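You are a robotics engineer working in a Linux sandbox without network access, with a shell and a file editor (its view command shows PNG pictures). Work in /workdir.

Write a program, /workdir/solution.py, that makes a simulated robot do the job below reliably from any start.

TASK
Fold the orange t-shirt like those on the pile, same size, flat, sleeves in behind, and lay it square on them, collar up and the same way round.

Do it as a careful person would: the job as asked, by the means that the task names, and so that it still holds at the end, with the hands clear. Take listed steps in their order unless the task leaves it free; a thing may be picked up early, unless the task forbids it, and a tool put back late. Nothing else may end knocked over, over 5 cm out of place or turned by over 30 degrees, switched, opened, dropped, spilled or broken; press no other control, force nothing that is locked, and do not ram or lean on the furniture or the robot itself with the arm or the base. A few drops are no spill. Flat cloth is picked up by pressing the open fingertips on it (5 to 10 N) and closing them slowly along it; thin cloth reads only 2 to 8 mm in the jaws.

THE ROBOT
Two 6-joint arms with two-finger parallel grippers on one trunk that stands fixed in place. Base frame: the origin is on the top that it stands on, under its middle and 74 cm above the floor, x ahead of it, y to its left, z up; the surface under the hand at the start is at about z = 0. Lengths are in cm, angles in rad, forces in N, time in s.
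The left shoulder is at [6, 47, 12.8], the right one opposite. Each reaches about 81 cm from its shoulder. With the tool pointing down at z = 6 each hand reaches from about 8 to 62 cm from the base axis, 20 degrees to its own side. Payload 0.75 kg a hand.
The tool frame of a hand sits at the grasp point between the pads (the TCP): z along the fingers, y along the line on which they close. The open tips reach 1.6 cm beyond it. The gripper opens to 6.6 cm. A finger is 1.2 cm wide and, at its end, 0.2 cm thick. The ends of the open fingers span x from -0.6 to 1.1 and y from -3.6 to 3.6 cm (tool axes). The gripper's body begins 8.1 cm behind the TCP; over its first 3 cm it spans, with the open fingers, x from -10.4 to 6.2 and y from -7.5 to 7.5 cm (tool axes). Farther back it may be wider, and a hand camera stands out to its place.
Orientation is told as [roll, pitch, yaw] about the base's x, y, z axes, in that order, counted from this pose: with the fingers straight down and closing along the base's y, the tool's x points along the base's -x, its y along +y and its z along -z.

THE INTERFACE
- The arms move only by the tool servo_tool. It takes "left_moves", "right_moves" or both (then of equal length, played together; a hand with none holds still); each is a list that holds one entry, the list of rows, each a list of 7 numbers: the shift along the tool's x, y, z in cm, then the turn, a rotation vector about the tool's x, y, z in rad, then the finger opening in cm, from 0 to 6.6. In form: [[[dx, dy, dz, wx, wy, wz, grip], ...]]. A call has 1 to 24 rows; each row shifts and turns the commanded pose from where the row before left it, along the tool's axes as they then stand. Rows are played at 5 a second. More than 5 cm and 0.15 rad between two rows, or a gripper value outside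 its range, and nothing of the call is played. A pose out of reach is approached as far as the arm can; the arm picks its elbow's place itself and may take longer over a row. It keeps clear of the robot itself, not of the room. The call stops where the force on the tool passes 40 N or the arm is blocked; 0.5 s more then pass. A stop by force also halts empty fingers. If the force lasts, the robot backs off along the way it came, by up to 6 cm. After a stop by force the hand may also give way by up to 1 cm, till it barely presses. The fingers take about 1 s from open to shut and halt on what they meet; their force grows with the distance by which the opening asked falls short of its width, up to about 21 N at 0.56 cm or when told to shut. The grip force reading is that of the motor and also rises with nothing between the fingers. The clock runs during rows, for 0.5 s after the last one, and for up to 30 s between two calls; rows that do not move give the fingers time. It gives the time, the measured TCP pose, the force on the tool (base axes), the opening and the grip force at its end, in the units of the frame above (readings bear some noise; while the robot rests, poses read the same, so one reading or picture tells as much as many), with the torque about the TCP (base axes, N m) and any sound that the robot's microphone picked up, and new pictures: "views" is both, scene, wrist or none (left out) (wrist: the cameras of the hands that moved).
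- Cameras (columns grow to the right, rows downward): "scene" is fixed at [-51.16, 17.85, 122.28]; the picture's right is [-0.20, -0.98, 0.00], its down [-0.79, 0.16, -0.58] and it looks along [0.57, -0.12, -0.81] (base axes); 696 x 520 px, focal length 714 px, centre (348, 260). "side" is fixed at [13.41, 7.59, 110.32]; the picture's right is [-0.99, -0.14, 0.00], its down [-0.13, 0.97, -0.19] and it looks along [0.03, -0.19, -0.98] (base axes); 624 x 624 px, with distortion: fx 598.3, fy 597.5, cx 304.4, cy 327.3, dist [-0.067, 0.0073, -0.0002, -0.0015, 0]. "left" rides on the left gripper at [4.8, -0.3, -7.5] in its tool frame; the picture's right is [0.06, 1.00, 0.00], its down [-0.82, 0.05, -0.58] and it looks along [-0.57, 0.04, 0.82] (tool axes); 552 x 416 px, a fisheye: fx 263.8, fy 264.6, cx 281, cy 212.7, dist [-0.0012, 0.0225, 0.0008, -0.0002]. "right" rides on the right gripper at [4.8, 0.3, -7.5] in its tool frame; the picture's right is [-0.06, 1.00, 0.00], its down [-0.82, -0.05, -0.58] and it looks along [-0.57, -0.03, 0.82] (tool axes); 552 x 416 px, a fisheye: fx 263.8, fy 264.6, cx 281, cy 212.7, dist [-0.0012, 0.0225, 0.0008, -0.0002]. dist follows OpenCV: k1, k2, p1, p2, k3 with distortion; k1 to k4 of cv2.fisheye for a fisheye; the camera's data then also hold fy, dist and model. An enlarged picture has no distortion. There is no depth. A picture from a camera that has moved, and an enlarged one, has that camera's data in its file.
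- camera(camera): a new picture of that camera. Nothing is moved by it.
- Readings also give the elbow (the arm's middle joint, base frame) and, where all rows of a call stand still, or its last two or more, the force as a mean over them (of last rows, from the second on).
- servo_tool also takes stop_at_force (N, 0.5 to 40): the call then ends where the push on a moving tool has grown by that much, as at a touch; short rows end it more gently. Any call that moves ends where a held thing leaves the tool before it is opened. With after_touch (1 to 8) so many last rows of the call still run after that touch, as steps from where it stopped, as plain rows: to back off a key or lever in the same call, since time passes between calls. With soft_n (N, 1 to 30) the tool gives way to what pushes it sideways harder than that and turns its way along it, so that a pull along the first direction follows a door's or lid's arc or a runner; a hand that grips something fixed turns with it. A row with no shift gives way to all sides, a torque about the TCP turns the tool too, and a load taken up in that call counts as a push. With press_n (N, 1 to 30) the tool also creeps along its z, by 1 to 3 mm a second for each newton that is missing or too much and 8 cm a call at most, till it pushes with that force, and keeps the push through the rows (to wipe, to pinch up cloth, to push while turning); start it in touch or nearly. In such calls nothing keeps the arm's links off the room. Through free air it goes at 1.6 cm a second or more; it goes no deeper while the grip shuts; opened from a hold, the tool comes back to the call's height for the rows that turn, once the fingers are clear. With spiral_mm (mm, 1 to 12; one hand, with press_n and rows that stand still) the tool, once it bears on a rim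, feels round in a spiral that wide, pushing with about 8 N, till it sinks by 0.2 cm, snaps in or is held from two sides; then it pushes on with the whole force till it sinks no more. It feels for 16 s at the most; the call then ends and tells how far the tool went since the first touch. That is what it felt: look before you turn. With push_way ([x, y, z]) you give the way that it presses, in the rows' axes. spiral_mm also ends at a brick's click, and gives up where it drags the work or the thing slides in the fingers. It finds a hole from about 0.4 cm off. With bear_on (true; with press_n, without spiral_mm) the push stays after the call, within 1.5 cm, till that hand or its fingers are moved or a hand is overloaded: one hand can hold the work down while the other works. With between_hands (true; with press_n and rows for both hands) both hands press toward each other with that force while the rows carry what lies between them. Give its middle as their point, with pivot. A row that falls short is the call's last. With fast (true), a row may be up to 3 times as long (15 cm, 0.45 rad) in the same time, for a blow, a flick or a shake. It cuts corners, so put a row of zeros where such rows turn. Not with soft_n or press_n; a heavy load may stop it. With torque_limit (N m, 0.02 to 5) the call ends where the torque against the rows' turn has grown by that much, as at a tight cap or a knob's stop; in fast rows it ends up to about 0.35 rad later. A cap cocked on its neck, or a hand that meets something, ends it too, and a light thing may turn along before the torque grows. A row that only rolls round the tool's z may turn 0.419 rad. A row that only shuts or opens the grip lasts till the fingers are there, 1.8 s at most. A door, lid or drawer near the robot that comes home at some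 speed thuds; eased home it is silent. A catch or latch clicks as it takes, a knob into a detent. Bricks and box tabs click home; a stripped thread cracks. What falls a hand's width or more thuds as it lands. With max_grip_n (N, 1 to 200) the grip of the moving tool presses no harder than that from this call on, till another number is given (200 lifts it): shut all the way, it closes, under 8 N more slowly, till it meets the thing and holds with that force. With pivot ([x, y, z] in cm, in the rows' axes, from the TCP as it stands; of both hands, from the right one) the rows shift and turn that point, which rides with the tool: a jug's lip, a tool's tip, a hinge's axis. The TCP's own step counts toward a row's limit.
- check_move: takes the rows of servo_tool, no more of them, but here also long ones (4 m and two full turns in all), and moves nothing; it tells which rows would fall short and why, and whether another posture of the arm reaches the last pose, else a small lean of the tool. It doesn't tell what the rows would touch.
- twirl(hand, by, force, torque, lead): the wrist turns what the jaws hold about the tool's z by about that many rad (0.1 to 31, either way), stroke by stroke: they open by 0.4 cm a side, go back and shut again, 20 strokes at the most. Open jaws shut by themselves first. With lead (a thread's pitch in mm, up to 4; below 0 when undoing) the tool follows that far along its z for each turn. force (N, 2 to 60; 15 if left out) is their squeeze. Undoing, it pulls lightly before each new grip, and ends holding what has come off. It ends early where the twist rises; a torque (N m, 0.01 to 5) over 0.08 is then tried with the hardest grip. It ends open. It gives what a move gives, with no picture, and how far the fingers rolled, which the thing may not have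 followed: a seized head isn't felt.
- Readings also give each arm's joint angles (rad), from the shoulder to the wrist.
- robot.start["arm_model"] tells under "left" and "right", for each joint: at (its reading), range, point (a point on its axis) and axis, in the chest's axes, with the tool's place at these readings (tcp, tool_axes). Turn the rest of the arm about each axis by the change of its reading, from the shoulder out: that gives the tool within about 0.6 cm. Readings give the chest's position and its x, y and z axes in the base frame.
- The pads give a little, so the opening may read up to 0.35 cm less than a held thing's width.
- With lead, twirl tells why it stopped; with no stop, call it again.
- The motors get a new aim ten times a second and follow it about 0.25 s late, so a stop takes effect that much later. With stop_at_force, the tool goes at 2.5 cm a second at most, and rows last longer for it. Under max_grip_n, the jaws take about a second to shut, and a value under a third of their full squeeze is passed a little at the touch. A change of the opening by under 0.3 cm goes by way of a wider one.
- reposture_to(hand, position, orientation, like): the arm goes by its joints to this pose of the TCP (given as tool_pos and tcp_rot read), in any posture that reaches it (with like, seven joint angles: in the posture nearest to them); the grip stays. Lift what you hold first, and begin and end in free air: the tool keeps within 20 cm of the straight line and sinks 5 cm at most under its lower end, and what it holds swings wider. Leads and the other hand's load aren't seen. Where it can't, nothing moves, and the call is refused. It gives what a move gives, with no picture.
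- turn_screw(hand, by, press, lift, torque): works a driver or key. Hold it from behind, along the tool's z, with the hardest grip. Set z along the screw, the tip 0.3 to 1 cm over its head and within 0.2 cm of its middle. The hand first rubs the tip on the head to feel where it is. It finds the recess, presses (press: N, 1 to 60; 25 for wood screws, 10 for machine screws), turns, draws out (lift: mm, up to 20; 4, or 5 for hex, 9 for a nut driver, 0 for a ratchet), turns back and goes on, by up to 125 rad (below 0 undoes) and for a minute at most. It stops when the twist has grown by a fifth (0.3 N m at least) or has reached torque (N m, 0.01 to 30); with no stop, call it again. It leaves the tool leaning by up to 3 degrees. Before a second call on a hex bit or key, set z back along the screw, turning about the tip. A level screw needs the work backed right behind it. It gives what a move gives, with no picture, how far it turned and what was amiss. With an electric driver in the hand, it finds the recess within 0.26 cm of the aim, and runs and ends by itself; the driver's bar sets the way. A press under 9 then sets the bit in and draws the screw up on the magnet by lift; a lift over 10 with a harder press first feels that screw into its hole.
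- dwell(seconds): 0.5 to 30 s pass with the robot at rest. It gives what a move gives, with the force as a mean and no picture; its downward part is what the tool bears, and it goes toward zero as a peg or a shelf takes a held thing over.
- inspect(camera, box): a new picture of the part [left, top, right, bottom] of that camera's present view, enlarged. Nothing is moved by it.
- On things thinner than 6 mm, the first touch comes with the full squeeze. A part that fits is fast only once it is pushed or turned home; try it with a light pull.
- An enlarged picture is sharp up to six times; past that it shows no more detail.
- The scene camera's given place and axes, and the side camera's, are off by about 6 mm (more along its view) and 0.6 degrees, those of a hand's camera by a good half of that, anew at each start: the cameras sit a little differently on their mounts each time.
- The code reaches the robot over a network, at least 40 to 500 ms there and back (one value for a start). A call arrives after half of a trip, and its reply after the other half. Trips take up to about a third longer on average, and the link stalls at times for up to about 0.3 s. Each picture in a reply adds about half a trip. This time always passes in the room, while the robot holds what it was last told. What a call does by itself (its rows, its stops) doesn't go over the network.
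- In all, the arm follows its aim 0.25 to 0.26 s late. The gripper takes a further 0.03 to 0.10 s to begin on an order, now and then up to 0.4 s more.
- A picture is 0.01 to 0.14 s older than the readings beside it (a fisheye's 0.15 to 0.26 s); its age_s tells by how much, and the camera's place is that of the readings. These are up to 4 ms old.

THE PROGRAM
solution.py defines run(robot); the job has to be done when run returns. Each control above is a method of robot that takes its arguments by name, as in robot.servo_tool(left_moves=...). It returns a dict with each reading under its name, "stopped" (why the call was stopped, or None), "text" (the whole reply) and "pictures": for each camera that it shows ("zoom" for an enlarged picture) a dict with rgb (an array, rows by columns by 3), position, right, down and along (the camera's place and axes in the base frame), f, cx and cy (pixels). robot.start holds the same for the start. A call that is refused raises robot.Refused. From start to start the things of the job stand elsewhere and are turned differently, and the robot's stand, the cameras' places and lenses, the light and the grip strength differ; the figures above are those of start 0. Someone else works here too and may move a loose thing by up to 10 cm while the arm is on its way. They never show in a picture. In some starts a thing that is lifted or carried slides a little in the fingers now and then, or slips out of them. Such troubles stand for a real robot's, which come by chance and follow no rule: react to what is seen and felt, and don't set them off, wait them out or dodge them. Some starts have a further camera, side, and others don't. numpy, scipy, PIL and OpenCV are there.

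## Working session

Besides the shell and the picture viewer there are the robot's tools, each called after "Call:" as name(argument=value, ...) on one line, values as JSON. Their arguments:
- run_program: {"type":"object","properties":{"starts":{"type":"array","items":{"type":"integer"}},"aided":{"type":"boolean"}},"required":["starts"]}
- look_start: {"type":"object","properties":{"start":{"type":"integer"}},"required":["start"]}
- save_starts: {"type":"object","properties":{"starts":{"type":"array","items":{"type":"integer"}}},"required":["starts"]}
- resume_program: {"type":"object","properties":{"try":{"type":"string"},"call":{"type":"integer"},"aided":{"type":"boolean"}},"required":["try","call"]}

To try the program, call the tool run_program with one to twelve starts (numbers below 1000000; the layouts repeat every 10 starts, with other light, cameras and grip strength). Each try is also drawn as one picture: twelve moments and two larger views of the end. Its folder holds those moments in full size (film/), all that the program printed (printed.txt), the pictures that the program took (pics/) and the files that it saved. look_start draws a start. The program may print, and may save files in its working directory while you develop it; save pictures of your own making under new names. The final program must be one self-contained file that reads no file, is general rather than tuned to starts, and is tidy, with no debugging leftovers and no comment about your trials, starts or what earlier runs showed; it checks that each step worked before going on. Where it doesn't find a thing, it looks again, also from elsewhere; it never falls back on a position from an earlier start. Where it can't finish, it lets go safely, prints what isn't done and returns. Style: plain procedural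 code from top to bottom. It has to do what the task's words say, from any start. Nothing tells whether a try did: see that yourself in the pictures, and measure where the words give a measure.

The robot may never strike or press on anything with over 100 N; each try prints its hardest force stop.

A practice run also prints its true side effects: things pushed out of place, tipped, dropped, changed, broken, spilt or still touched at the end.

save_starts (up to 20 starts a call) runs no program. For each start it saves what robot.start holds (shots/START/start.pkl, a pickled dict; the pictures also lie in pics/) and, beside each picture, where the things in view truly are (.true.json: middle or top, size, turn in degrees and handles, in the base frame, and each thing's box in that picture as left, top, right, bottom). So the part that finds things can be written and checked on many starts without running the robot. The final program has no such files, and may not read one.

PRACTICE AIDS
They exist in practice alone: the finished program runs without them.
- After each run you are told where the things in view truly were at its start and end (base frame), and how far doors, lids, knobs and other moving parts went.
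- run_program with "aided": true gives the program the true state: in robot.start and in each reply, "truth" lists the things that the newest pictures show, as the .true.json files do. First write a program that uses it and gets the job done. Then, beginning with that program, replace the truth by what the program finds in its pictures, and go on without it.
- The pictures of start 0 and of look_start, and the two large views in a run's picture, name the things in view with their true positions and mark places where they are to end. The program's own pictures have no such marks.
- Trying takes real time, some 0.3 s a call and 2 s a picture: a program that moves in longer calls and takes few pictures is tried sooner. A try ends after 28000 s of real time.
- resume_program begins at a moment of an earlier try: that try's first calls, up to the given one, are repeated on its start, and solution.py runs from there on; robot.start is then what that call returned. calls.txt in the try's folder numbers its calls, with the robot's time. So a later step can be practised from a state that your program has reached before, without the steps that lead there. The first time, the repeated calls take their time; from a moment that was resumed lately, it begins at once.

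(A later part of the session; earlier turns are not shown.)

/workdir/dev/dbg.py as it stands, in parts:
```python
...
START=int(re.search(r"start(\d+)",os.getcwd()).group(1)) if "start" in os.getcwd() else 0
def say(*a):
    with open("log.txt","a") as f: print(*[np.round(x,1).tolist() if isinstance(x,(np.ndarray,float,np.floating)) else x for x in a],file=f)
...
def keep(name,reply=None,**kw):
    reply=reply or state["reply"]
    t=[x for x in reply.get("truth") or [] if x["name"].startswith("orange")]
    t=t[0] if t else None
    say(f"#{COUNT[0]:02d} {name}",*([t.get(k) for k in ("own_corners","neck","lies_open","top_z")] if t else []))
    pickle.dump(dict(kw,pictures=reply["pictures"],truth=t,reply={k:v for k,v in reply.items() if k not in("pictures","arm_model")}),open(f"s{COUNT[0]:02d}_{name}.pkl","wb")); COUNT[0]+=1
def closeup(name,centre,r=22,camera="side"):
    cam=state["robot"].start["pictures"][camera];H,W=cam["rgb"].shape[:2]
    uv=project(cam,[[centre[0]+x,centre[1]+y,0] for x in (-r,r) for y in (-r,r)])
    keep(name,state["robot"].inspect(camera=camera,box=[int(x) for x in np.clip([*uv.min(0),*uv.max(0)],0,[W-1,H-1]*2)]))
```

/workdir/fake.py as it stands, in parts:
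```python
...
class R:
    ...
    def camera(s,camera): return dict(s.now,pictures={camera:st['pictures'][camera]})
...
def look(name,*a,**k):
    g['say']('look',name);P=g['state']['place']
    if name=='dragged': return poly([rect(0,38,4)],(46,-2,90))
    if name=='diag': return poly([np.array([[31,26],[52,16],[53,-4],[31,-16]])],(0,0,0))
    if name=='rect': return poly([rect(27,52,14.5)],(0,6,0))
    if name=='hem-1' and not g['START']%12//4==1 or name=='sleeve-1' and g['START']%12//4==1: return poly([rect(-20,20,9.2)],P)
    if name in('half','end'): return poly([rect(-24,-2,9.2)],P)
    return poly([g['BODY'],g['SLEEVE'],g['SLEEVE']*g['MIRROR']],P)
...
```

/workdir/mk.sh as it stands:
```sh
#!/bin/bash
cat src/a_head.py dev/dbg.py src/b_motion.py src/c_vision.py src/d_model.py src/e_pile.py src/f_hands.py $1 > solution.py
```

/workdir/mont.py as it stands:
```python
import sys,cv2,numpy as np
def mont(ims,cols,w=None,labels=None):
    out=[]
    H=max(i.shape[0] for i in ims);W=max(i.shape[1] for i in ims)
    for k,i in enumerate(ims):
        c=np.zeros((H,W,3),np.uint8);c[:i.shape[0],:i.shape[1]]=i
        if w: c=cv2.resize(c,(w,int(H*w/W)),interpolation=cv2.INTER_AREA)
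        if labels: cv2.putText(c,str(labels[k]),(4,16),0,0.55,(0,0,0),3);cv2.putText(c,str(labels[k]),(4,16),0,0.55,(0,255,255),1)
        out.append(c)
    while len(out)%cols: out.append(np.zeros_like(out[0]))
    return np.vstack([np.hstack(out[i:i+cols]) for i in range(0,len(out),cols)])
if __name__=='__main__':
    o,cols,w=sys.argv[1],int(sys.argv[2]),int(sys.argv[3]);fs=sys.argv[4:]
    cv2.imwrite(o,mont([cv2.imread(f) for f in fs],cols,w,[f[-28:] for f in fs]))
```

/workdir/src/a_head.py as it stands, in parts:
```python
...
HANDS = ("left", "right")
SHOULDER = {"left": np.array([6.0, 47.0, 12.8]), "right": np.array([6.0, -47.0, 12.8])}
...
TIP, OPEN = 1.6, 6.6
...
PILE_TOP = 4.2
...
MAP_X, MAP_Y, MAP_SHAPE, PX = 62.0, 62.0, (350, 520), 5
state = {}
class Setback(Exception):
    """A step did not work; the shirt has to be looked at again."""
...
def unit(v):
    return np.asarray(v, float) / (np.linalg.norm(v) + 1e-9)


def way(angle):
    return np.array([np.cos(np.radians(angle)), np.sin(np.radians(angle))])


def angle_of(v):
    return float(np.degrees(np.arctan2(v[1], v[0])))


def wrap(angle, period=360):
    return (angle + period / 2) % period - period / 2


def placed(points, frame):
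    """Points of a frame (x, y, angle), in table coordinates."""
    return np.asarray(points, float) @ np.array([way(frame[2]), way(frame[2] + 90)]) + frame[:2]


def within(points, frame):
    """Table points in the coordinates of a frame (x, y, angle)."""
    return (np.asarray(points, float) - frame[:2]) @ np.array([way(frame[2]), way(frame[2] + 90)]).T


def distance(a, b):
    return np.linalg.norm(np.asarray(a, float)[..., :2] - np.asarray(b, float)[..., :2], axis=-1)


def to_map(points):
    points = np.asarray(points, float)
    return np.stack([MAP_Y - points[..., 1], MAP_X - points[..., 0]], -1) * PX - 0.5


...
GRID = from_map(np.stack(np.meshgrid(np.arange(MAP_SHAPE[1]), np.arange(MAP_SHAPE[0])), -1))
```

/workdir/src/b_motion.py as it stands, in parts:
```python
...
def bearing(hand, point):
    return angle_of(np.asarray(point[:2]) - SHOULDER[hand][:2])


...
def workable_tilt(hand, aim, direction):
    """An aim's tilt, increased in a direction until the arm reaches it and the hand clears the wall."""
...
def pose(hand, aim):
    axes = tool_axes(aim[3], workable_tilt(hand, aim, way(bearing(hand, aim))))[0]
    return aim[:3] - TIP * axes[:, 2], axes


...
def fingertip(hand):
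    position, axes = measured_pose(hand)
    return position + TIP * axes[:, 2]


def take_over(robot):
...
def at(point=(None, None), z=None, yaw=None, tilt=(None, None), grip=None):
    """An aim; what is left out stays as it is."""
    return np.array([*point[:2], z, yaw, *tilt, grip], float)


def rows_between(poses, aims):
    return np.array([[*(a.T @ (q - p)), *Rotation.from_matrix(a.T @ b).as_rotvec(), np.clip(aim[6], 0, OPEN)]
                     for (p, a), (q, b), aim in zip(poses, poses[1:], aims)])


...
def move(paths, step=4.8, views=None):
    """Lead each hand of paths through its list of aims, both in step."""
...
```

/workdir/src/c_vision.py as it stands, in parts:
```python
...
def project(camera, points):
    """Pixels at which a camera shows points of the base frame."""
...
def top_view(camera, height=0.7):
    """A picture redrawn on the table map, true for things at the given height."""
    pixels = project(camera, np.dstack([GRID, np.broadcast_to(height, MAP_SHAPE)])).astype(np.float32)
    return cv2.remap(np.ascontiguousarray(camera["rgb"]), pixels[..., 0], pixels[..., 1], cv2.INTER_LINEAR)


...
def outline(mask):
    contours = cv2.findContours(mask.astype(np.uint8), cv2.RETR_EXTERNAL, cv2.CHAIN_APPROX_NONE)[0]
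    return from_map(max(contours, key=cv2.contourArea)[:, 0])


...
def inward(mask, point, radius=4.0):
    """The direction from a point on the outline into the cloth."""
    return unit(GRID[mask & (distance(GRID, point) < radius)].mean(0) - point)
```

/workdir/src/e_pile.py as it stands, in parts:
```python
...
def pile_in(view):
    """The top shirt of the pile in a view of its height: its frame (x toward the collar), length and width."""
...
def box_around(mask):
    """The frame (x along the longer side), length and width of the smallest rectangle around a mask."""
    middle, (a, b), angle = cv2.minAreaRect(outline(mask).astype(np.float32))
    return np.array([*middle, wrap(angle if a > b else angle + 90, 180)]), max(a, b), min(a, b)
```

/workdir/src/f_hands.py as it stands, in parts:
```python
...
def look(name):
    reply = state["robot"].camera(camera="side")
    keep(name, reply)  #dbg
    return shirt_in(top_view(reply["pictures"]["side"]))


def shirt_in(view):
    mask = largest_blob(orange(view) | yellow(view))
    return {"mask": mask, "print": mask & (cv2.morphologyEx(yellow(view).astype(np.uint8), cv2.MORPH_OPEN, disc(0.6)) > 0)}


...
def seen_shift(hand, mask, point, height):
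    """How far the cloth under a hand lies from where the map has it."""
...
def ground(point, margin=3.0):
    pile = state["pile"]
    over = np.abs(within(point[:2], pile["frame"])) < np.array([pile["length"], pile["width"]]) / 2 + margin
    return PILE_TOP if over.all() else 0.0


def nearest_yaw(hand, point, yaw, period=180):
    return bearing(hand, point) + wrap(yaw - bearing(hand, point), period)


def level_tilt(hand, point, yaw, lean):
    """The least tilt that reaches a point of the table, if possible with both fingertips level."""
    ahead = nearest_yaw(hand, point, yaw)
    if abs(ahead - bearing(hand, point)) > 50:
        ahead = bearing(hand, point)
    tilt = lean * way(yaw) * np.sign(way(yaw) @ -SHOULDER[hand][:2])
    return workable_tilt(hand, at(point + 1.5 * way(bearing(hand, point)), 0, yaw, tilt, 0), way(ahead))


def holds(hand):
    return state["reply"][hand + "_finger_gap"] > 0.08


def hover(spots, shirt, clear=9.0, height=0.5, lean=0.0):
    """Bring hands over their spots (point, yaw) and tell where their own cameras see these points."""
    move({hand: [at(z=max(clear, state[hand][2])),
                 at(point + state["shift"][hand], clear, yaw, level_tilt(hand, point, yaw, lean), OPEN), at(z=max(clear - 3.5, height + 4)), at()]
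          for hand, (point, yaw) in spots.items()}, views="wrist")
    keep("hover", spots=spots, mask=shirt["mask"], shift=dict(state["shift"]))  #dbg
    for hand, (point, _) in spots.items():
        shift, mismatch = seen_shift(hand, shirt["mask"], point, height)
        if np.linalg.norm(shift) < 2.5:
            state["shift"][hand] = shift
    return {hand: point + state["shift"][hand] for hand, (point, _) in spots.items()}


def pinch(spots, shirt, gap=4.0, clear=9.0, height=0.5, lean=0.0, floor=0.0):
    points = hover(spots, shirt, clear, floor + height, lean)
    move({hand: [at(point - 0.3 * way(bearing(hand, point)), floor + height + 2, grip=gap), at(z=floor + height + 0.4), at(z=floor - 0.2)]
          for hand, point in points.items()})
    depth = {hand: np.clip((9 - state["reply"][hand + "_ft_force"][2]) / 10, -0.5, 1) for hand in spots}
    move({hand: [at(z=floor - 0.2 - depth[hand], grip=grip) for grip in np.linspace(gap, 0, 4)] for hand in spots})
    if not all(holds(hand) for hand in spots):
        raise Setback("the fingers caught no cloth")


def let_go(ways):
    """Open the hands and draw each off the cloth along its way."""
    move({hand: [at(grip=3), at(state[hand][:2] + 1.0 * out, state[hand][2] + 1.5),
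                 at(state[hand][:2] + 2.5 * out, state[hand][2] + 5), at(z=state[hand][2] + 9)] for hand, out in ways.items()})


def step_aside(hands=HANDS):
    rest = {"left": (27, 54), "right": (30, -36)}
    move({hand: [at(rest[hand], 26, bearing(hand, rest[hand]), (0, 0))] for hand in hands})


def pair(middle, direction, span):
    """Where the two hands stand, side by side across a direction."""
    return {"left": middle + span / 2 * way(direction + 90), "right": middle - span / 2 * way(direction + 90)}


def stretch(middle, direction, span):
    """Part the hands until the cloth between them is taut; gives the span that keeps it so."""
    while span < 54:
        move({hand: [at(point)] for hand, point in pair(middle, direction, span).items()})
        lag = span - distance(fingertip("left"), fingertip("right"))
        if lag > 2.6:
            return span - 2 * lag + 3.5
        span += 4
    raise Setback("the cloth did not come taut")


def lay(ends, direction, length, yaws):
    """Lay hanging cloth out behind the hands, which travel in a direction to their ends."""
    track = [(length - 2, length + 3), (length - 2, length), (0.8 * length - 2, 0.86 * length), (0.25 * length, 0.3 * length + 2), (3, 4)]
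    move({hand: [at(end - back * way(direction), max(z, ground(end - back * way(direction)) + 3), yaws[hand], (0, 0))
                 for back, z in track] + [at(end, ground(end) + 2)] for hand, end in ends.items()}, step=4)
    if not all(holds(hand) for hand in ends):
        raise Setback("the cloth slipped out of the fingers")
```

View /workdir/v/a.png

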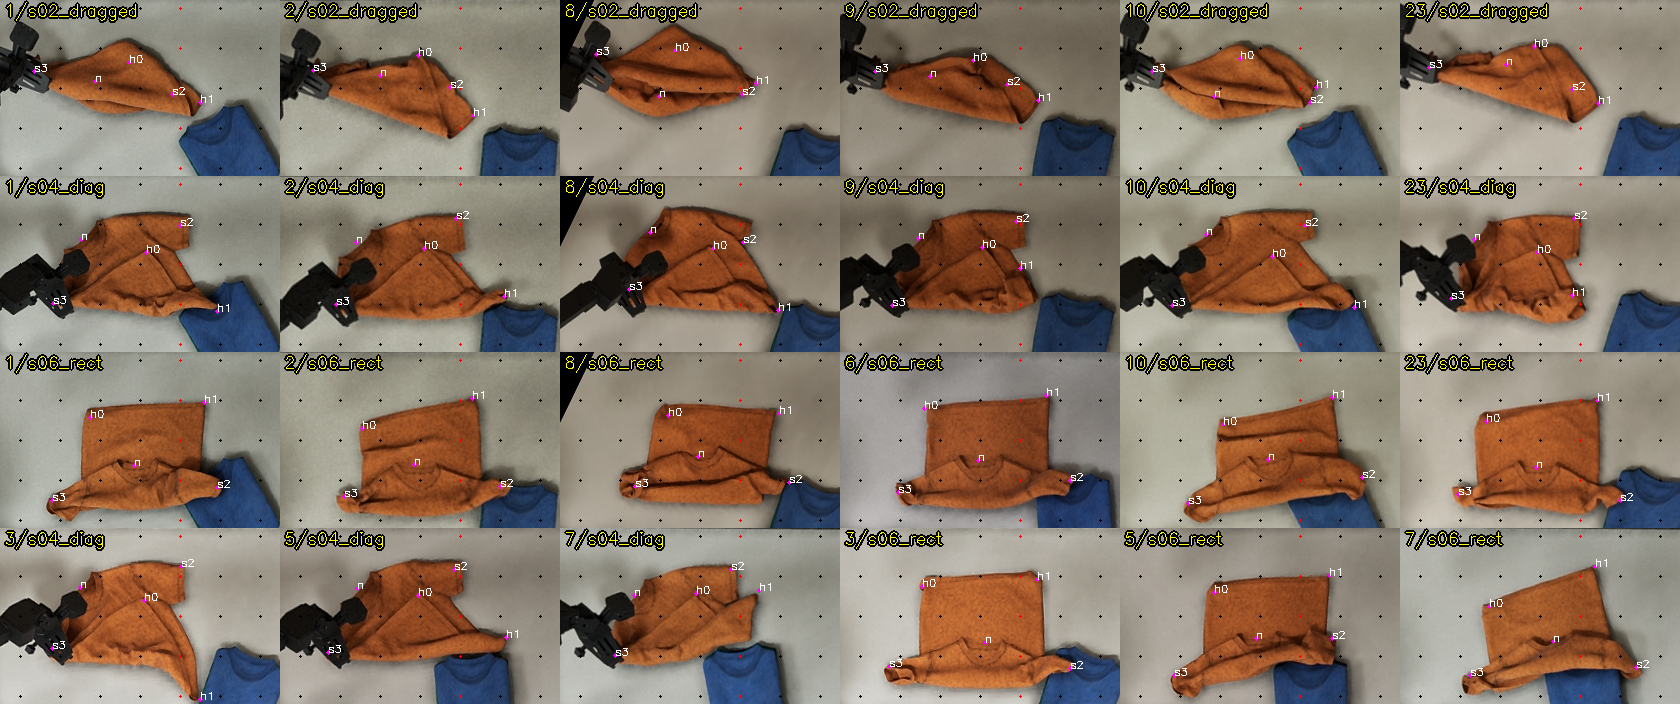

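```bash
cd /workdir && cat > t.py <<'E'
import pickle,glob
from mont import mont
for f in 'a_head b_motion c_vision d_model e_pile f_hands'.split(): exec(open(f'src/{f}.py').read())
ims=[]
for n,fr in ((6,[31.5,16.7,153.4]),(3,[30.5,15.8,149.7]),(2,[32.5,13.7,145.5])):
    d=pickle.load(open(glob.glob(f'runs/008_start{n}/*zflat.pkl')[0],'rb'));fr=np.array(fr)
    g=-np.stack(np.meshgrid(np.arange(-250,251)/10,np.arange(-280,281)/10,indexing='ij'),-1)
    uv=project(d['pictures']['zoom'],np.dstack([placed(g,fr),np.full(g.shape[:2],.4)])).astype(np.float32)
    im=cv2.remap(d['pictures']['zoom']['rgb'],uv[...,0],uv[...,1],cv2.INTER_CUBIC)[...,::-1].copy()
    for x in range(-25,26,5):
        for y in range(-25,26,5): cv2.drawMarker(im,(280-y*10,250-x*10),(0,0,0) if x and y else (255,0,0),0,4)
    print(np.round(within(np.array(d['truth']['own_corners']+[d['truth']['neck']])[:,:2],fr),1).tolist())
    ims.append(im)
cv2.imwrite('v/a.png',mont(ims,3))
E
python t.py; cat > dev/p1.py <<'E'
def run(robot):
    take_over(robot); state["shift"] = {hand: np.zeros(2) for hand in HANDS}
    move({"left":[at([30,30],15,30,(0,0),4)],"right":[at([25,-25],15,30,(0,0),4)]})
    def ok(h,aim):
        r=robot.check_move(**{h+"_moves":[rows_between([state["commanded"][h],pose(h,aim+[0,0,9,0,0,0,0]),pose(h,aim)],[aim,aim]).tolist()]})
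        return r["text"]
    say(ok("left",at([14,40],0,60,(0,0),4))); say(ok("left",at([30,30],0,60,(0,0),4)))
    for b,yaw,t in ((-45,60,(0,0)),(-30,70,(0,0)),(-45,60,10*way(-120)),(-45,60,10*way(150)),(-45,100,(0,0)),(-45,-30,(0,0)),(-45,-30,25*way(150)),(-45,15,(0,0)),(-45,-120,(0,0))):
        res=[r for r in range(12,23) if "short" not in ok("left",at(SHOULDER["left"][:2]+r*way(b),-.5,yaw,t,4))]
        say(b,yaw,np.array(t),res)
    for y in (-8,0,8):
      for yaw,t in ((0,(0,-15)),(0,(-25,-15))):
        say("post",y,t,[x for x in range(4,20,2) if "short" not in ok("left",at([x,y],16,yaw,t,0))])
E
./mk.sh dev/p1.py
```

```text
[[-17.0, -12.8], [-19.6, 13.2], [11.8, 23.4], [9.7, -15.3], [21.0, -0.6]]
[[-21.2, -12.9], [-21.7, 14.9], [7.1, 23.1], [10.2, -20.2], [19.6, 1.9]]
[[-17.7, -13.1], [-19.2, 13.5], [11.9, 21.2], [10.9, -18.7], [19.4, -1.4]]
```

View /workdir/v/a.png

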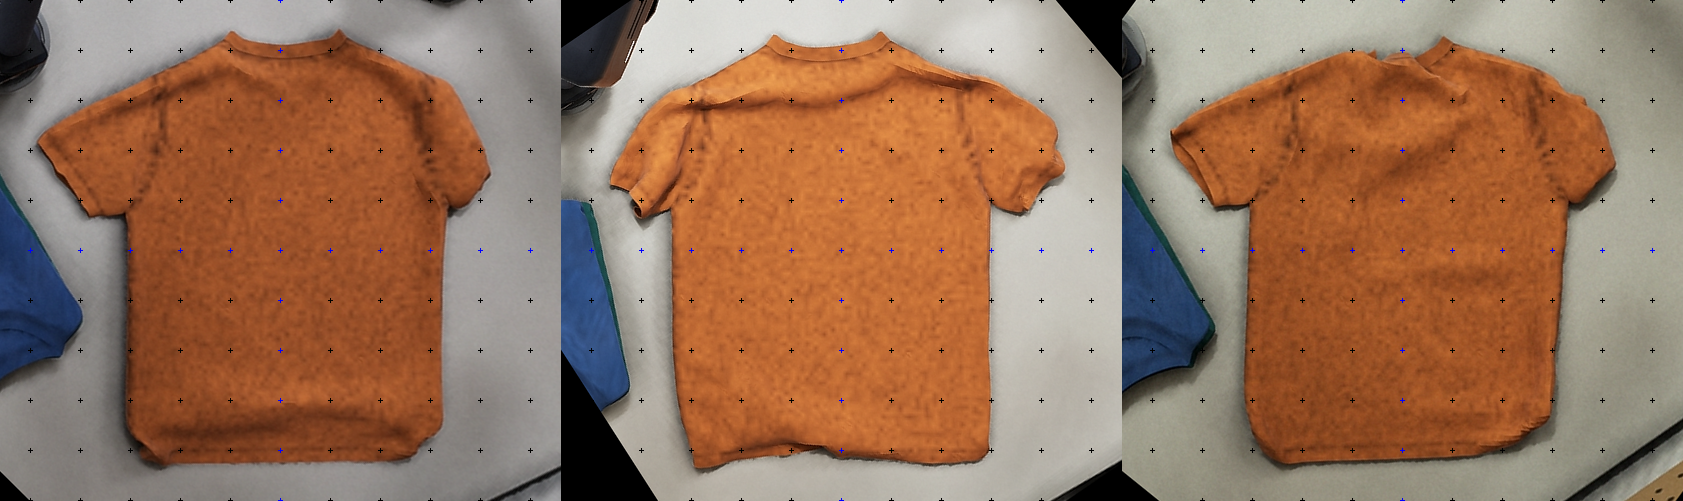

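Call:
run_program(starts=[7], aided=true)

```text
start 7: the program ran to its end; ended at 16 s after 150 calls; force stops 0; side effects: none; picture: runs/009_start7/film.png
truly, at the start (base frame, cm): orange t-shirt middle [11.1, 21.4, 2.6], its own corners (two of the hem, then the upper outer ends) [[12.9, 20.7, 0.1], [9.5, 26.5, 0.1], [7.3, 30.1, 0.5], [17.8, 14.1, 0.1]], the middle of its top edge [11.1, 32.9, 0.1], 24% lying open; wool dryer ball middle [51.4, -43.0, 3.3], turned -94.0 degrees; shirt basket middle [25.4, 72.0, 3.8], turned 0.0 degrees; wool dryer ball middle [50.4, 73.0, 3.3], turned -93.0 degrees
truly, at the end (base frame, cm): orange t-shirt middle [11.1, 21.4, 2.6], its own corners (two of the hem, then the upper outer ends) [[12.9, 20.7, 0.1], [9.5, 26.5, 0.1], [7.3, 30.1, 0.5], [17.8, 14.1, 0.1]], the middle of its top edge [11.1, 32.9, 0.1], 24% lying open; folded blue t-shirt middle [22.3, -2.6, 3.1], turned -79.0 degrees; folded teal t-shirt middle [23.4, -1.4, 1.0], turned -81.0 degrees; wool dryer ball middle [51.4, -43.0, 3.3], turned -94.0 degrees; shirt basket middle [25.4, 72.0, 3.8], turned 0.0 degrees
```

```bash
cd /workdir && cut -c1-400 $(ls -d runs/* | tail -1)/log.txt
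```

```text
  [2s 1.8] l [30.0, 30.0, 15.0, 30.0, -0.0, 0.0, 4.0] err [0.1, 0.1, -0.1] F [1.2, -0.9, 2.6] gap 4.0
  [2s 1.8] r [25.0, -25.0, 15.0, 30.0, 0.0, 0.0, 4.0] err [0.1, -0.2, -0.5] F [-0.6, -0.6, 1.8] gap 4.0
left hand would fall short: row 2 (row 2: the arm would meet the robot's body; short by 9.0 cm and 0.0 rad; no clear posture reaches the last pose from here)
every row is in reach
-45 60 [0, 0] [19, 20, 21, 22]
-30 70 [0, 0] [19, 20, 21, 22]
-45 60 [-5.0, -8.7] [20, 21, 22]
-45 60 [-8.7, 5.0] [16, 17, 18, 19, 20, 21, 22]
-45 100 [0, 0] [16, 17, 18, 19, 20, 21, 22]
-45 -30 [0, 0] [17, 18, 19, 20, 21, 22]
-45 -30 [-21.7, 12.5] [13, 14, 15, 16, 17, 18, 19, 20, 21, 22]
-45 15 [0, 0] [19, 20, 21, 22]
-45 -120 [0, 0] [19, 20, 21, 22]
post -8 (0, -15) [4, 6, 8, 10, 12, 14, 16, 18]
post -8 (-25, -15) [4, 6, 8, 10, 12, 14, 16, 18]
post 0 (0, -15) [4, 6, 8, 10, 12, 14, 16, 18]
post 0 (-25, -15) [4, 6, 8, 10, 12, 14, 16, 18]
post 8 (0, -15) [4, 6, 8, 10, 12, 14, 16, 18]
post 8 (-25, -15) [4, 6, 8, 10, 12, 14, 16, 18]
```

```bash
cd /workdir && cp src/d_model.py dev/old_model.py && cat > src/d_model.py <<'E'
# ---------------------------------------------------------------- the shirt's shape

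# The flat shirt in its own frame: x toward the collar; the other side is the mirror image.
NECK, SEAM, CUFF, UNDER_CUFF, ARMPIT, HEM = np.array(
    [[21.5, 5.4], [15.7, 15.6], [10.5, 24.7], [3.5, 19.6], [3.8, 15.6], [-21.3, 15.6]])
MIRROR = np.array([1.0, -1.0])
BODY = np.array([NECK, SEAM, HEM, HEM * MIRROR, SEAM * MIRROR, NECK * MIRROR])
SLEEVE = np.array([SEAM, CUFF, UNDER_CUFF, ARMPIT])


def fit_flat(mask, angle):
    """The frame in which the flat shirt best explains a mask, and the area left unexplained."""
    seen = cv2.resize(mask.astype(np.float32), None, fx=0.5, fy=0.5, interpolation=cv2.INTER_AREA)

    def misfit(frame):
        expected = np.zeros_like(seen)
        for part, sureness in ((SLEEVE, 0.2), (SLEEVE * MIRROR, 0.2), (BODY, 1.0)):
            cv2.fillConvexPoly(expected, np.round((to_map(placed(part, frame)) - 0.5) * 8).astype(np.int32), sureness, shift=4)
        return float((expected * (1 - seen) + seen * (expected == 0)).sum()) * 4 / PX ** 2

    guess = np.array([*GRID[mask].mean(0), angle])
    best = optimize.minimize(misfit, guess, method="Nelder-Mead", options={
        "initial_simplex": np.vstack([guess, guess + np.diag([2, 2, 6])]), "maxfev": 120, "xatol": 0.05, "fatol": 0.1})
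    return best.x, best.fun


def fit_hem(mask):
    """The frame (x outward) of the edge that looks most like the hem, and the area left unexplained."""
    points = GRID[::2, ::2][mask[::2, ::2]]
    fits = []
    for angle in range(-180, 180, 2):
        x, y = within(points, (0, 0, angle)).T
        edge = np.quantile(x, 0.99) + 0.2
        band = y[x > edge - 12]
        misfit = 24 * HEM[1] + (len(band) - 2 * (np.abs(band - band.mean()) < HEM[1]).sum()) * 4 / PX ** 2
        fits.append((np.array([*placed([edge, band.mean()], np.array([0, 0, angle])), angle]), misfit))
    return min(fits, key=lambda fit: fit[1])


def farthest(mask, frame, direction, among=None):
    """The point of the outline that lies farthest in a direction; all in the coordinates of a frame."""
    points = within(outline(mask), frame)
    if among is not None and among(*points.T).any():
        points = points[among(*points.T)]
    return points[np.argmax(points @ direction)]


def side_edge(mask, frame, along, side):
    return farthest(mask, frame, (0, side), lambda x, y: np.abs(x - along) < 0.7)[1]


def top_edge(mask, frame, across):
    return farthest(mask, frame, (1, 0), lambda x, y: np.abs(y - across) < 0.4)[0]


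E
python - <<'E'
s=open('src/f_hands.py').read()
a=s.index('def level_tilt');b=s.index('def step_aside')
s=s[:a]+'''def level_tilt(hand, point, yaw, lean):
    """The least tilt that reaches a point of the table, if possible with both fingertips level."""
    ahead = nearest_yaw(hand, point, yaw)
    if abs(ahead - bearing(hand, point)) > 55:
        ahead = bearing(hand, point)
    return workable_tilt(hand, at(point + 1.5 * way(bearing(hand, point)), 0, yaw, lean * way(ahead), 0), way(ahead))


def holds(hand):
    return state[hand][6] == 0 and state["reply"][hand + "_finger_gap"] > 0.08


def hover(spots, shirt, clear, height, lean):
    """Bring hands over their spots (point, yaw) and tell where their own cameras see these points."""
    move({hand: [at(z=max(clear, state[hand][2])),
                 at(point + state["shift"][hand], clear, yaw, level_tilt(hand, point, yaw, lean.get(hand, 0)), OPEN), at(z=clear - 3.5), at()]
          for hand, (point, yaw) in spots.items()}, views="wrist")
    keep("hover", spots=spots, mask=shirt["mask"], shift=dict(state["shift"]))  #dbg
    for hand, (point, _) in spots.items():
        shift, mismatch = seen_shift(hand, shirt["mask"], point, height)
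        if np.linalg.norm(shift) < 2.5:
            state["shift"][hand] = shift
    return {hand: point + state["shift"][hand] for hand, (point, _) in spots.items()}


def pinch(spots, shirt, gap=4.0, clear=9.0, height=0.3, lean={}):
    points = hover(spots, shirt, clear, height, lean)
    for firmer in (0, 0.4):
        move({hand: [at(point - 0.3 * way(bearing(hand, point)), height + 2.2, grip=gap + 2 * firmer), at(z=height + 0.6), at(z=-0.2)]
              for hand, point in points.items()})
        depth = {hand: fingertip(hand)[2] - 0.25 - firmer - distance(point, SHOULDER[hand]) / 90 for hand, point in points.items()}
        move({hand: [at(z=depth[hand], grip=grip) for grip in np.linspace(gap + 2 * firmer, 0, 4)] for hand in points})
        points = {hand: point for hand, point in points.items() if not holds(hand)}
        if not points:
            return
    raise Setback("the fingers caught no cloth")


def let_go(ways):
    """Open the hands and draw each off the cloth along its way."""
    move({hand: [at(grip=3), at(state[hand][:2] + 1.0 * out, state[hand][2] + 1.5),
                 at(state[hand][:2] + 2.5 * out, state[hand][2] + 5), at(z=state[hand][2] + 9)] for hand, out in ways.items()})


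'''+s[b:]
s=s.replace('while span < 54','while span < 60')
a=s.index('def lay(')
s=s[:a]+'''def lay(ends, direction, length, travel, yaws, lag=0.0, tilt=0.0):
    """Lay hanging cloth out behind the hands, which travel in a direction to their ends."""
    track = [(travel, length + 5, 0), (travel, length + 2, 0), (travel - 5, length - 3, 0),
             (0.5 * travel + lag, 0.55 * length, 0), (3, 4.5, tilt), (0, 2, tilt)]
    move({hand: [at(end - back * way(direction), max(z, ground(end - back * way(direction), 5) + 2.3), yaws[hand], lean * way(direction))
                 for back, z, lean in track] for hand, end in ends.items()})
    if not all(holds(hand) for hand in ends):
        raise Setback("the cloth slipped out of the fingers")


'''
open('src/f_hands.py','w').write(s)
E
cat > dev/e6.py <<'E'
def folding_places(pile, want_shift):
    frames = np.stack(np.meshgrid(np.arange(30, 40, 0.5), np.arange(10, 32, 0.5), np.arange(140, 166, 2.0)), -1).reshape(-1, 3)
    def spots(points):
        points = np.array(points, float)
        return frames[:, None, :2] + points[:, :1] * way(frames[:, 2]).T[:, None] + points[:, 1:] * way(frames[:, 2] + 90).T[:, None]
    def off_pile(points):
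        return (np.abs(within(spots(points), pile["frame"])) - [pile["length"] / 2 + 1, pile["width"] / 2 + 1]).max(-1).min(-1)
    room = [2 * (spots([[-24, -7], HEM * MIRROR])[..., 0].max(-1) - 58), 8 - distance(spots([CUFF, SEAM]), (0, 0)).min(-1),
            15 - distance(spots([NECK, NECK * MIRROR, SEAM * MIRROR]), SHOULDER["left"]).min(-1)]
    laying = [1.5 * (1 - off_pile(np.linspace(SEAM, HEM, 12))), 1.5 * (2 - off_pile([CUFF, UNDER_CUFF])),
              distance(spots([[-20, 14]]), SHOULDER["right"])[:, 0] - 66]
    halving = [distance(spots([[19, 7.5], [-21, 7.5]]), SHOULDER["right"]).max(-1) - 66,
               19 - distance(spots([[19, -7.5]]), SHOULDER["left"])[:, 0], 2.5 - off_pile(np.linspace([19, 9.5], [-21, 9.5], 12))]
    def best(lacks, tie):
        cost = (np.maximum(lacks, 0) ** 2).sum(0); i = np.argmin(cost + tie)
        say("place", frames[i], np.array(lacks)[:, i]); return frames[i], cost[i]
    both, cost = best(room + laying + halving, 0.01 * frames[:, 1])
    if cost < 4 and not want_shift: return both, both
    second, _ = best(room + halving, 0.02 * frames[:, 1] + 0.01 * np.abs(frames[:, 2] - 150))
    first, _ = best(room + laying, 0.02 * (distance(frames, second) - 8) ** 2 + 0.003 * (frames[:, 2] - second[2]) ** 2)
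    return first, second

FRONT = np.array([46.0, 7.0])
OUT = {"left": np.array([0, 1.]), "right": np.array([0, -1.])}

def spread_front(span, length, taut):
    yaws = {"left": -55, "right": 55}
    move({hand: [at(z=16), at(point, length + 8, yaws[hand], (0, 0))] for hand, point in pair(FRONT, 0, span).items()})
    span = stretch(FRONT, 0, taut); say("span", span)
    lay(pair(np.array([56 - length, FRONT[1]]), 0, span - 2.5), 180, length, length - 2, yaws)

def fold_over(ends, z, tilt=35, high=False):
    paths = {}
    for hand, end in ends.items():
        start = state[hand][:2].copy(); T = distance(start, end); u = unit(end - start)
        t0 = state[hand][4:6].copy(); t1 = t0 - (t0 @ u + tilt) * u
        if high: track = [(0.2 * T, 0.45 * T + 1, .2), (0.7 * T, 0.7 * T + 1.2, .5), (T + 1, 0.55 * T + 1, .8), (T + 0.6, z + 1.5, 1), (T, z, 1)]
        else: track = [(T / 2 * (1 - np.cos(a)), 0.5 + (z - 0.5) * a / np.pi + (0.38 * T + 0.8) * np.sin(a), a / np.pi) for a in np.linspace(0, np.pi, 7)[1:]]
        paths[hand] = [at(start + s * u, h, tilt=t0 + (t1 - t0) * k) for s, h, k in track]
    move(paths, step=4, views="wrist"); keep("over")
    say("held", [holds(h) for h in ends])
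    let_go({hand: 1.2 * u for hand in ends})

def mirrored(hand, frame, axis, line):
    p = within(fingertip(hand)[:2] - state["shift"][hand], frame)
    say("pinched at", p)
    p[axis] = 2 * line - p[axis]
    return placed(p, frame) + state["shift"][hand]

def profile(mask, frame):
    xs = np.arange(-19, 16, 3.0)
    e = np.array([[side_edge(mask, frame, x, side) for x in xs] for side in (1, -1)])
    say("profile", e[0], e[1]); return xs, e

def job(robot):
    n = START % 12
    SHIFT, HIGH, LAG, DEEP = n % 2 == 1, n % 3 != 0, 5 * (n // 2 % 2), n // 6
    say("variant SHIFT, HIGH, LAG, DEEP", SHIFT, HIGH, LAG, DEEP)
    take_over(robot); state["shift"] = {hand: np.zeros(2) for hand in HANDS}
    step_aside()
    reply = robot.camera(camera="side"); keep("start", reply)
    state["pile"] = pile = pile_in(top_view(reply["pictures"]["side"], 3.7))
    place, second = folding_places(pile, SHIFT); back = place[2] - 180; state["place"] = place; state["second"] = second
    shirt = shirt_in(top_view(reply["pictures"]["side"]))
    c = outline(shirt["mask"])
    p = c[np.argmax(distance(c, GRID[shirt["mask"]].mean(0)) + .1 * c[:, 0])]; d = inward(shirt["mask"], p); p = p + 2 * d
    pinch({"left": (p, nearest_yaw("left", p, angle_of(d)))}, shirt, gap=5, clear=12, height=1.0)
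    state["shift"]["right"] = state["shift"]["left"]
    move({"left": [at([24, 15], 22), at([38, 12], 42), at([43, -6], 50, -50), at([45, 2], 43), at([46, 20], 18), at([46, 36], 3, -30, 30 * way(-15))]})
    shirt = look("dragged"); c = outline(shirt["mask"])
    p = c[np.argmax(distance(c, state["left"]))]; d = inward(shirt["mask"], p); p = p + 2 * d
    pinch({"right": (p, nearest_yaw("right", p, angle_of(d), 90))}, shirt)
    spread_front(max(distance(p, state["left"]), 35), 25, 45)
    let_go({"right": OUT["right"]}); step_aside(["right"])
    shirt = look("diag"); c = outline(shirt["mask"])
    hem, misfit = fit_hem(shirt["mask"]); say("hem", misfit, hem)
    if misfit > 30 or abs(hem[2]) > 40:
        p = c[np.argmax(c @ [1, -.6])]; d = inward(shirt["mask"], p); p = p + 2.5 * d
        pinch({"right": (p, bearing("right", p))}, shirt)
        spread_front(36, 31, 43)
        let_go(OUT)
    else:
        let_go({"left": OUT["left"]})
    step_aside()
    shirt = look("rect")
    hem, misfit = fit_hem(shirt["mask"]); say("hem", misfit, hem)
    if abs(hem[2]) > 50: raise Setback("no hem")
    points = {}
    for hand, side in (("left", 1), ("right", -1)):
        y = side_edge(shirt["mask"], hem, -4, side) - 2 * side
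        points[hand] = placed([top_edge(shirt["mask"], hem, y) - 1.0, y], hem)
    pinch({hand: (p, hem[2] + 90) for hand, p in points.items()}, shirt)
    span = distance(fingertip("left"), fingertip("right")) + 1; say("span", span)
    mid = (state["left"] + state["right"])[:2] / 2
    move({hand: [at(state[hand][:2] - 10 * way(hem[2]), 16), at(pair(mid - 14 * way(hem[2]), hem[2], span)[hand], 40)] for hand in HANDS})
    lay(pair(placed([-20, 0], place), back, span), back, 41, 38, {hand: back + 90 for hand in HANDS}, LAG, 25)
    shifting = place is not second
    hands = ["left"] if shifting else HANDS
    let_go({hand: way(back) * -.3 for hand in hands}); step_aside(hands)
    shirt = look("hemlaid"); frame, misfit = fit_flat(shirt["mask"], place[2]); say("flat", frame, misfit)
    closeup("zflat", frame, 28)
    if misfit > 220: raise Setback("not flat")
    LINE = 10.0
    for part, side in (("sleeve", 1), ("hem", 1), ("sleeve", -1), ("hem", -1)):
        if part == "sleeve": x, inset = 7.5, 0.9
        else: x, inset = farthest(shirt["mask"], frame, (-1, side), lambda x, y: x < -8)[0] + 2.5, -0.1 + 0.8 * DEEP
        y = side_edge(shirt["mask"], frame, x, side); say(part, side, x, y)
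        if abs(y) > 10.5:
            p = placed([x, y - side * inset], frame)
            pinch({"left": (p, frame[2] - 180)}, shirt)
            if shifting:
                shifting = False
                goal = {hand: placed(within(fingertip(hand)[:2], frame) + [0, 0.5], second) for hand in HANDS}
                turn = second[2] - frame[2]
                move({"left": [at(z=4), at(state["left"][:2] + way(frame[2] + 90), 7), at(goal["left"] - 2 * way(second[2] + 90), yaw=state["left"][3] + turn)],
                      "right": [at(), at(state["right"][:2] + 2.5 * unit(goal["right"] - state["right"][:2])), at(goal["right"], yaw=state["right"][3] + turn)]}, step=2.5)
                let_go({"right": OUT["right"] * .5}); step_aside(["right"])
                shirt = look("shifted"); hem, misfit = fit_hem(shirt["mask"] & (within(GRID, second)[..., 0] < 2)); say("hem", hem, misfit)
                xs = np.arange(-16, -1.0, 2); far = [side_edge(shirt["mask"], second, k, -1) for k in xs]; k, b = np.polyfit(xs, far, 1)
                was = within(fingertip("left")[:2] - state["shift"]["left"], second)
                frame = np.array([*placed([0, b + HEM[1]], second), second[2] + np.degrees(k)]); say("frame", frame, "hand at", was)
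                state["left"][:2] = placed([was[0], y - inset], frame) + state["shift"]["left"]
                end = placed([was[0], 2 * LINE - (y - inset)], frame) + state["shift"]["left"]
                fold_over({"left": end}, 1.8)
            else:
                fold_over({"left": mirrored("left", frame, 1, side * (LINE - 0.6 * (part == "hem")))}, 2.5 if (part, side) == ("sleeve", -1) else 1.8, 35, HIGH and part == "hem")
            step_aside(["left"])
            shirt = look(part + str(side)); profile(shirt["mask"], frame)
    for _ in range(2):
        xs, e = profile(shirt["mask"], frame); over = np.abs(e[:, :8]); i, j = np.unravel_index(np.argmax(over), over.shape)
        if over[i, j] < 11: break
        side = 1 - 2 * i; x = max(xs[j], -17.5); y = side_edge(shirt["mask"], frame, x, side); say("fix", x, y)
        pinch({"left": (placed([x, y - side * 0.3], frame), frame[2] - 180)}, shirt, height=0.8)
        fold_over({"left": mirrored("left", frame, 1, side * 8.5)}, 1.8, 35, HIGH)
        step_aside(["left"]); shirt = look("fix")
    closeup("zstrip", frame, 24)
    xs, e = profile(shirt["mask"], frame); k, b = np.polyfit(xs, e.mean(0), 1)
    frame = np.array([*placed([0, b], frame), frame[2] + np.degrees(k)]); say("strip", frame)
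    if np.ptp(e, axis=0).max() > 25: raise Setback("no strip")
    points = {}
    for hand, side in (("left", -1), ("right", 1)):
        y = farthest(shirt["mask"], frame, (0.5, 0.87 * side))[1] - 1.3 * side
        points[hand] = placed([top_edge(shirt["mask"], frame, y) - 0.8 - 0.7 * (n % 2), y], frame)
    top = farthest(shirt["mask"], frame, (1, 0))[0]
    yaw = frame[2] - 90 if distance(points["left"], SHOULDER["left"]) > 21 else bearing("left", points["left"]) + 145
    pinch({"left": (points["left"], yaw), "right": (points["right"], frame[2] - 90)}, shirt, height=0.4, lean={"right": 36})
    fold_over({hand: mirrored(hand, frame, 0, top - 22 + 0.5) for hand in HANDS}, 2.5, 35)
    step_aside()
    shirt = look("half"); back = frame[2] - 180
    frame, length, width = box_around(shirt["mask"])
    if abs(wrap(frame[2] - back, 180)) > 45: length, width = width, length
    frame[2] = back + wrap(frame[2] - back, 90); say("half", frame, length, width)
    closeup("zhalf", frame, 17)
    along = length / 2 - 8
    points = {hand: placed([along, side_edge(shirt["mask"], frame, along, side) - 1.3 * side], frame) for hand, side in (("left", 1), ("right", -1))}
    pinch({hand: (p, frame[2]) for hand, p in points.items()}, shirt, gap=5.5, height=1.2)
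    held = {hand: within(fingertip(hand)[:2] - state["shift"][hand], frame) for hand in HANDS}; say("held at", *held.values())
    goal = pile["frame"]
    ins = {"left": way(goal[2] - 90), "right": way(goal[2] + 90)}
    move({h: [at(z=4), at(placed(held[h] - [5, 0], frame) + state["shift"][h], 18)] +
             [at(placed(held[h] - [b, 0], goal) + state["shift"][h], PILE_TOP + z, goal[2], 15 * ins[h]) for b, z in ((2, 18), (9, 17), (9, 13), (4, 7), (1, 3), (0, 1.3))] for h in HANDS}, step=3.5)
    let_go({h: -ins[h] for h in HANDS})
    step_aside(); look("end"); closeup("zend", goal, 17)

def run(robot):
    try: job(robot)
    except Exception: say(traceback.format_exc())
E
./mk.sh dev/e6.py
python - <<'E'
s=open('/workdir/fake.py').read()
s=s.replace("P=g['state']['place']","P=g['state']['place' if name=='hemlaid' else 'second']").replace("if name=='hem-1' and not g['START']%12//4==1 or name=='sleeve-1' and g['START']%12//4==1:","if name in('hem-1','fix'):")
open('/workdir/fake.py','w').write(s)
E
for n in 0 1 3 5 8 7; do python fake.py $n; grep 'place\|CLOSE\|FAR\|Error\|Setb\|look half' /tmp/f/x_start$n/log.txt | tr '\n' ';' | cut -c1-1800; echo; done
```

```text
ok 53.0 s cpu 0.4802515799999999
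place [31.0, 18.5, 154.0] [-2.0, -2.8, -1.3, 1.3, 1.0, -8.5, 1.2, 1.5, -1.5];place [31.5, 15.5, 150.0] [-0.5, -2.1, -3.7, -0.3, -1.1, -0.1];place [32.0, 21.0, 154.0] [-0.0, -4.2, 0.2, -1.4, -1.7, -5.9];Setback: no hem;

ok 53.4 s cpu 0.384060956
place [32.0, 17.5, 156.0] [-0.4, -4.4, -3.0, -0.1, -0.6, -7.8, -0.4, 0.0, -2.6];place [32.0, 13.0, 154.0] [-0.0, -4.5, -6.7, -4.2, -3.5, -0.1];place [32.0, 20.5, 154.0] [-0.0, -4.1, -0.2, -1.8, -5.5, -6.3];Setback: no hem;

ok 52.8 s cpu 0.527887686
place [30.5, 13.0, 146.0] [-2.2, -0.1, -5.0, -0.4, -0.1, -16.1, -1.4, -2.5, -3.9];place [30.0, 10.0, 150.0] [-3.5, -1.6, -8.0, -5.9, -4.8, -2.7];place [30.0, 18.0, 150.0] [-3.5, -0.8, -0.8, -6.9, -2.5, -11.1];Setback: no hem;

ok 53.0 s cpu 0.634638126
place [33.0, 22.0, 152.0] [2.3, -5.2, 0.4, 1.2, 4.2, -5.3, 5.6, 2.3, -2.4];place [32.5, 18.0, 158.0] [0.2, -5.5, -3.1, 0.2, 0.0, 0.2];place [32.0, 25.0, 140.0] [0.7, -7.2, 1.4, 0.3, -5.9, -7.8];Setback: no hem;

ok 52.8 s cpu 0.5106067719999999
place [31.5, 12.0, 142.0] [-0.2, -0.1, -6.2, -1.7, 0.0, -17.7, -0.9, -4.1, -4.5];Setback: no hem;

ok 52.8 s cpu 0.365197262
place [33.0, 23.5, 156.0] [1.6, -6.3, 1.3, 2.4, 4.8, -2.6, 5.7, 3.5, -1.1];place [32.5, 18.5, 158.0] [0.2, -5.5, -2.7, 0.6, 0.4, 2.1];place [32.0, 26.5, 142.0] [0.8, -8.0, 2.3, 1.7, -5.9, -5.9];Setback: no hem;
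```

```bash
cd /workdir && sed -i 's/for angle in range(-180, 180, 2)/for angle in range(-50, 51, 2)/' src/d_model.py && sed -i 's/+ 0.003 \* (frames/+ 0.025 * (frames/' dev/e6.py && ./mk.sh dev/e6.py; for n in 0 1 3 5 8 7; do python fake.py $n; grep 'place\|CLOSE\|FAR\|Error\|Setb\|look half' /tmp/f/x_start$n/log.txt | sed 's/\] \[.*/]/' | tr '\n' ';' | cut -c1-1800; echo; done
```

```text
ok 169.4 s cpu 0.974266145
place [31.0, 18.5, 154.0];place [31.5, 15.5, 150.0];place [32.0, 20.5, 152.0];look half;

ok 171.6 s cpu 0.827229991
place [32.0, 17.5, 156.0];place [32.0, 13.0, 154.0];place [32.0, 20.5, 154.0];look half;CLOSE 1.9 LOW 9.8;

ok 172.0 s cpu 0.849489152
place [30.5, 13.0, 146.0];place [30.0, 10.0, 150.0];place [30.0, 18.0, 150.0];look half;CLOSE 0.6 LOW 14.9;CLOSE 0.9 LOW 9.2;CLOSE 0.9 LOW 8.3;CLOSE 0.9 LOW 10.9;

ok 171.4 s cpu 0.899859372
place [33.0, 22.0, 152.0];place [32.5, 18.0, 158.0];place [32.0, 23.5, 148.0];look half;

ok 169.6 s cpu 1.1293752760000002
place [31.5, 12.0, 142.0];look half;CLOSE 0.0 LOW 14.6;CLOSE 0.4 LOW 8.9;CLOSE 0.4 LOW 8.0;CLOSE 0.4 LOW 10.5;

ok 169.6 s cpu 1.1177858330000001
place [33.0, 23.5, 156.0];place [32.5, 18.5, 158.0];place [32.5, 25.5, 150.0];look half;
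```

```bash
cd /workdir && python - <<'E'
s=open('src/f_hands.py').read()
s=s.replace('def level_tilt(hand, point, yaw, lean):','def level_tilt(hand, point, yaw, tilt):').replace('lean * way(ahead), 0), way(ahead))','tilt, 0), way(ahead))')
s=s.replace('height, lean):','height, tilts):').replace('lean.get(hand, 0)','tilts.get(hand, (0, 0))').replace('lean={}):','tilts={}):').replace('clear, height, lean)','clear, height, tilts)')
open('src/f_hands.py','w').write(s)
s=open('dev/e6.py').read()
s=s.replace('lean={"right": 36}','tilts={"right": 36 * way(frame[2] - 90)}').replace('gap=5.5, height=1.2)','gap=5.5, height=1.2, tilts=pair(0, frame[2], -20))')
open('dev/e6.py','w').write(s)
E
./mk.sh dev/e6.py; for n in 1 3 8; do python fake.py $n; grep 'CLOSE\|FAR\|Error\|Setb\|look half' /tmp/f/x_start$n/log.txt | tr '\n' ';' | cut -c1-1800; echo; done
```

```text
ok 171.6 s cpu 1.2150964480000002
look half;

ok 172.0 s cpu 1.284614275
look half;

ok 169.6 s cpu 1.1472466080000001
look half;
```

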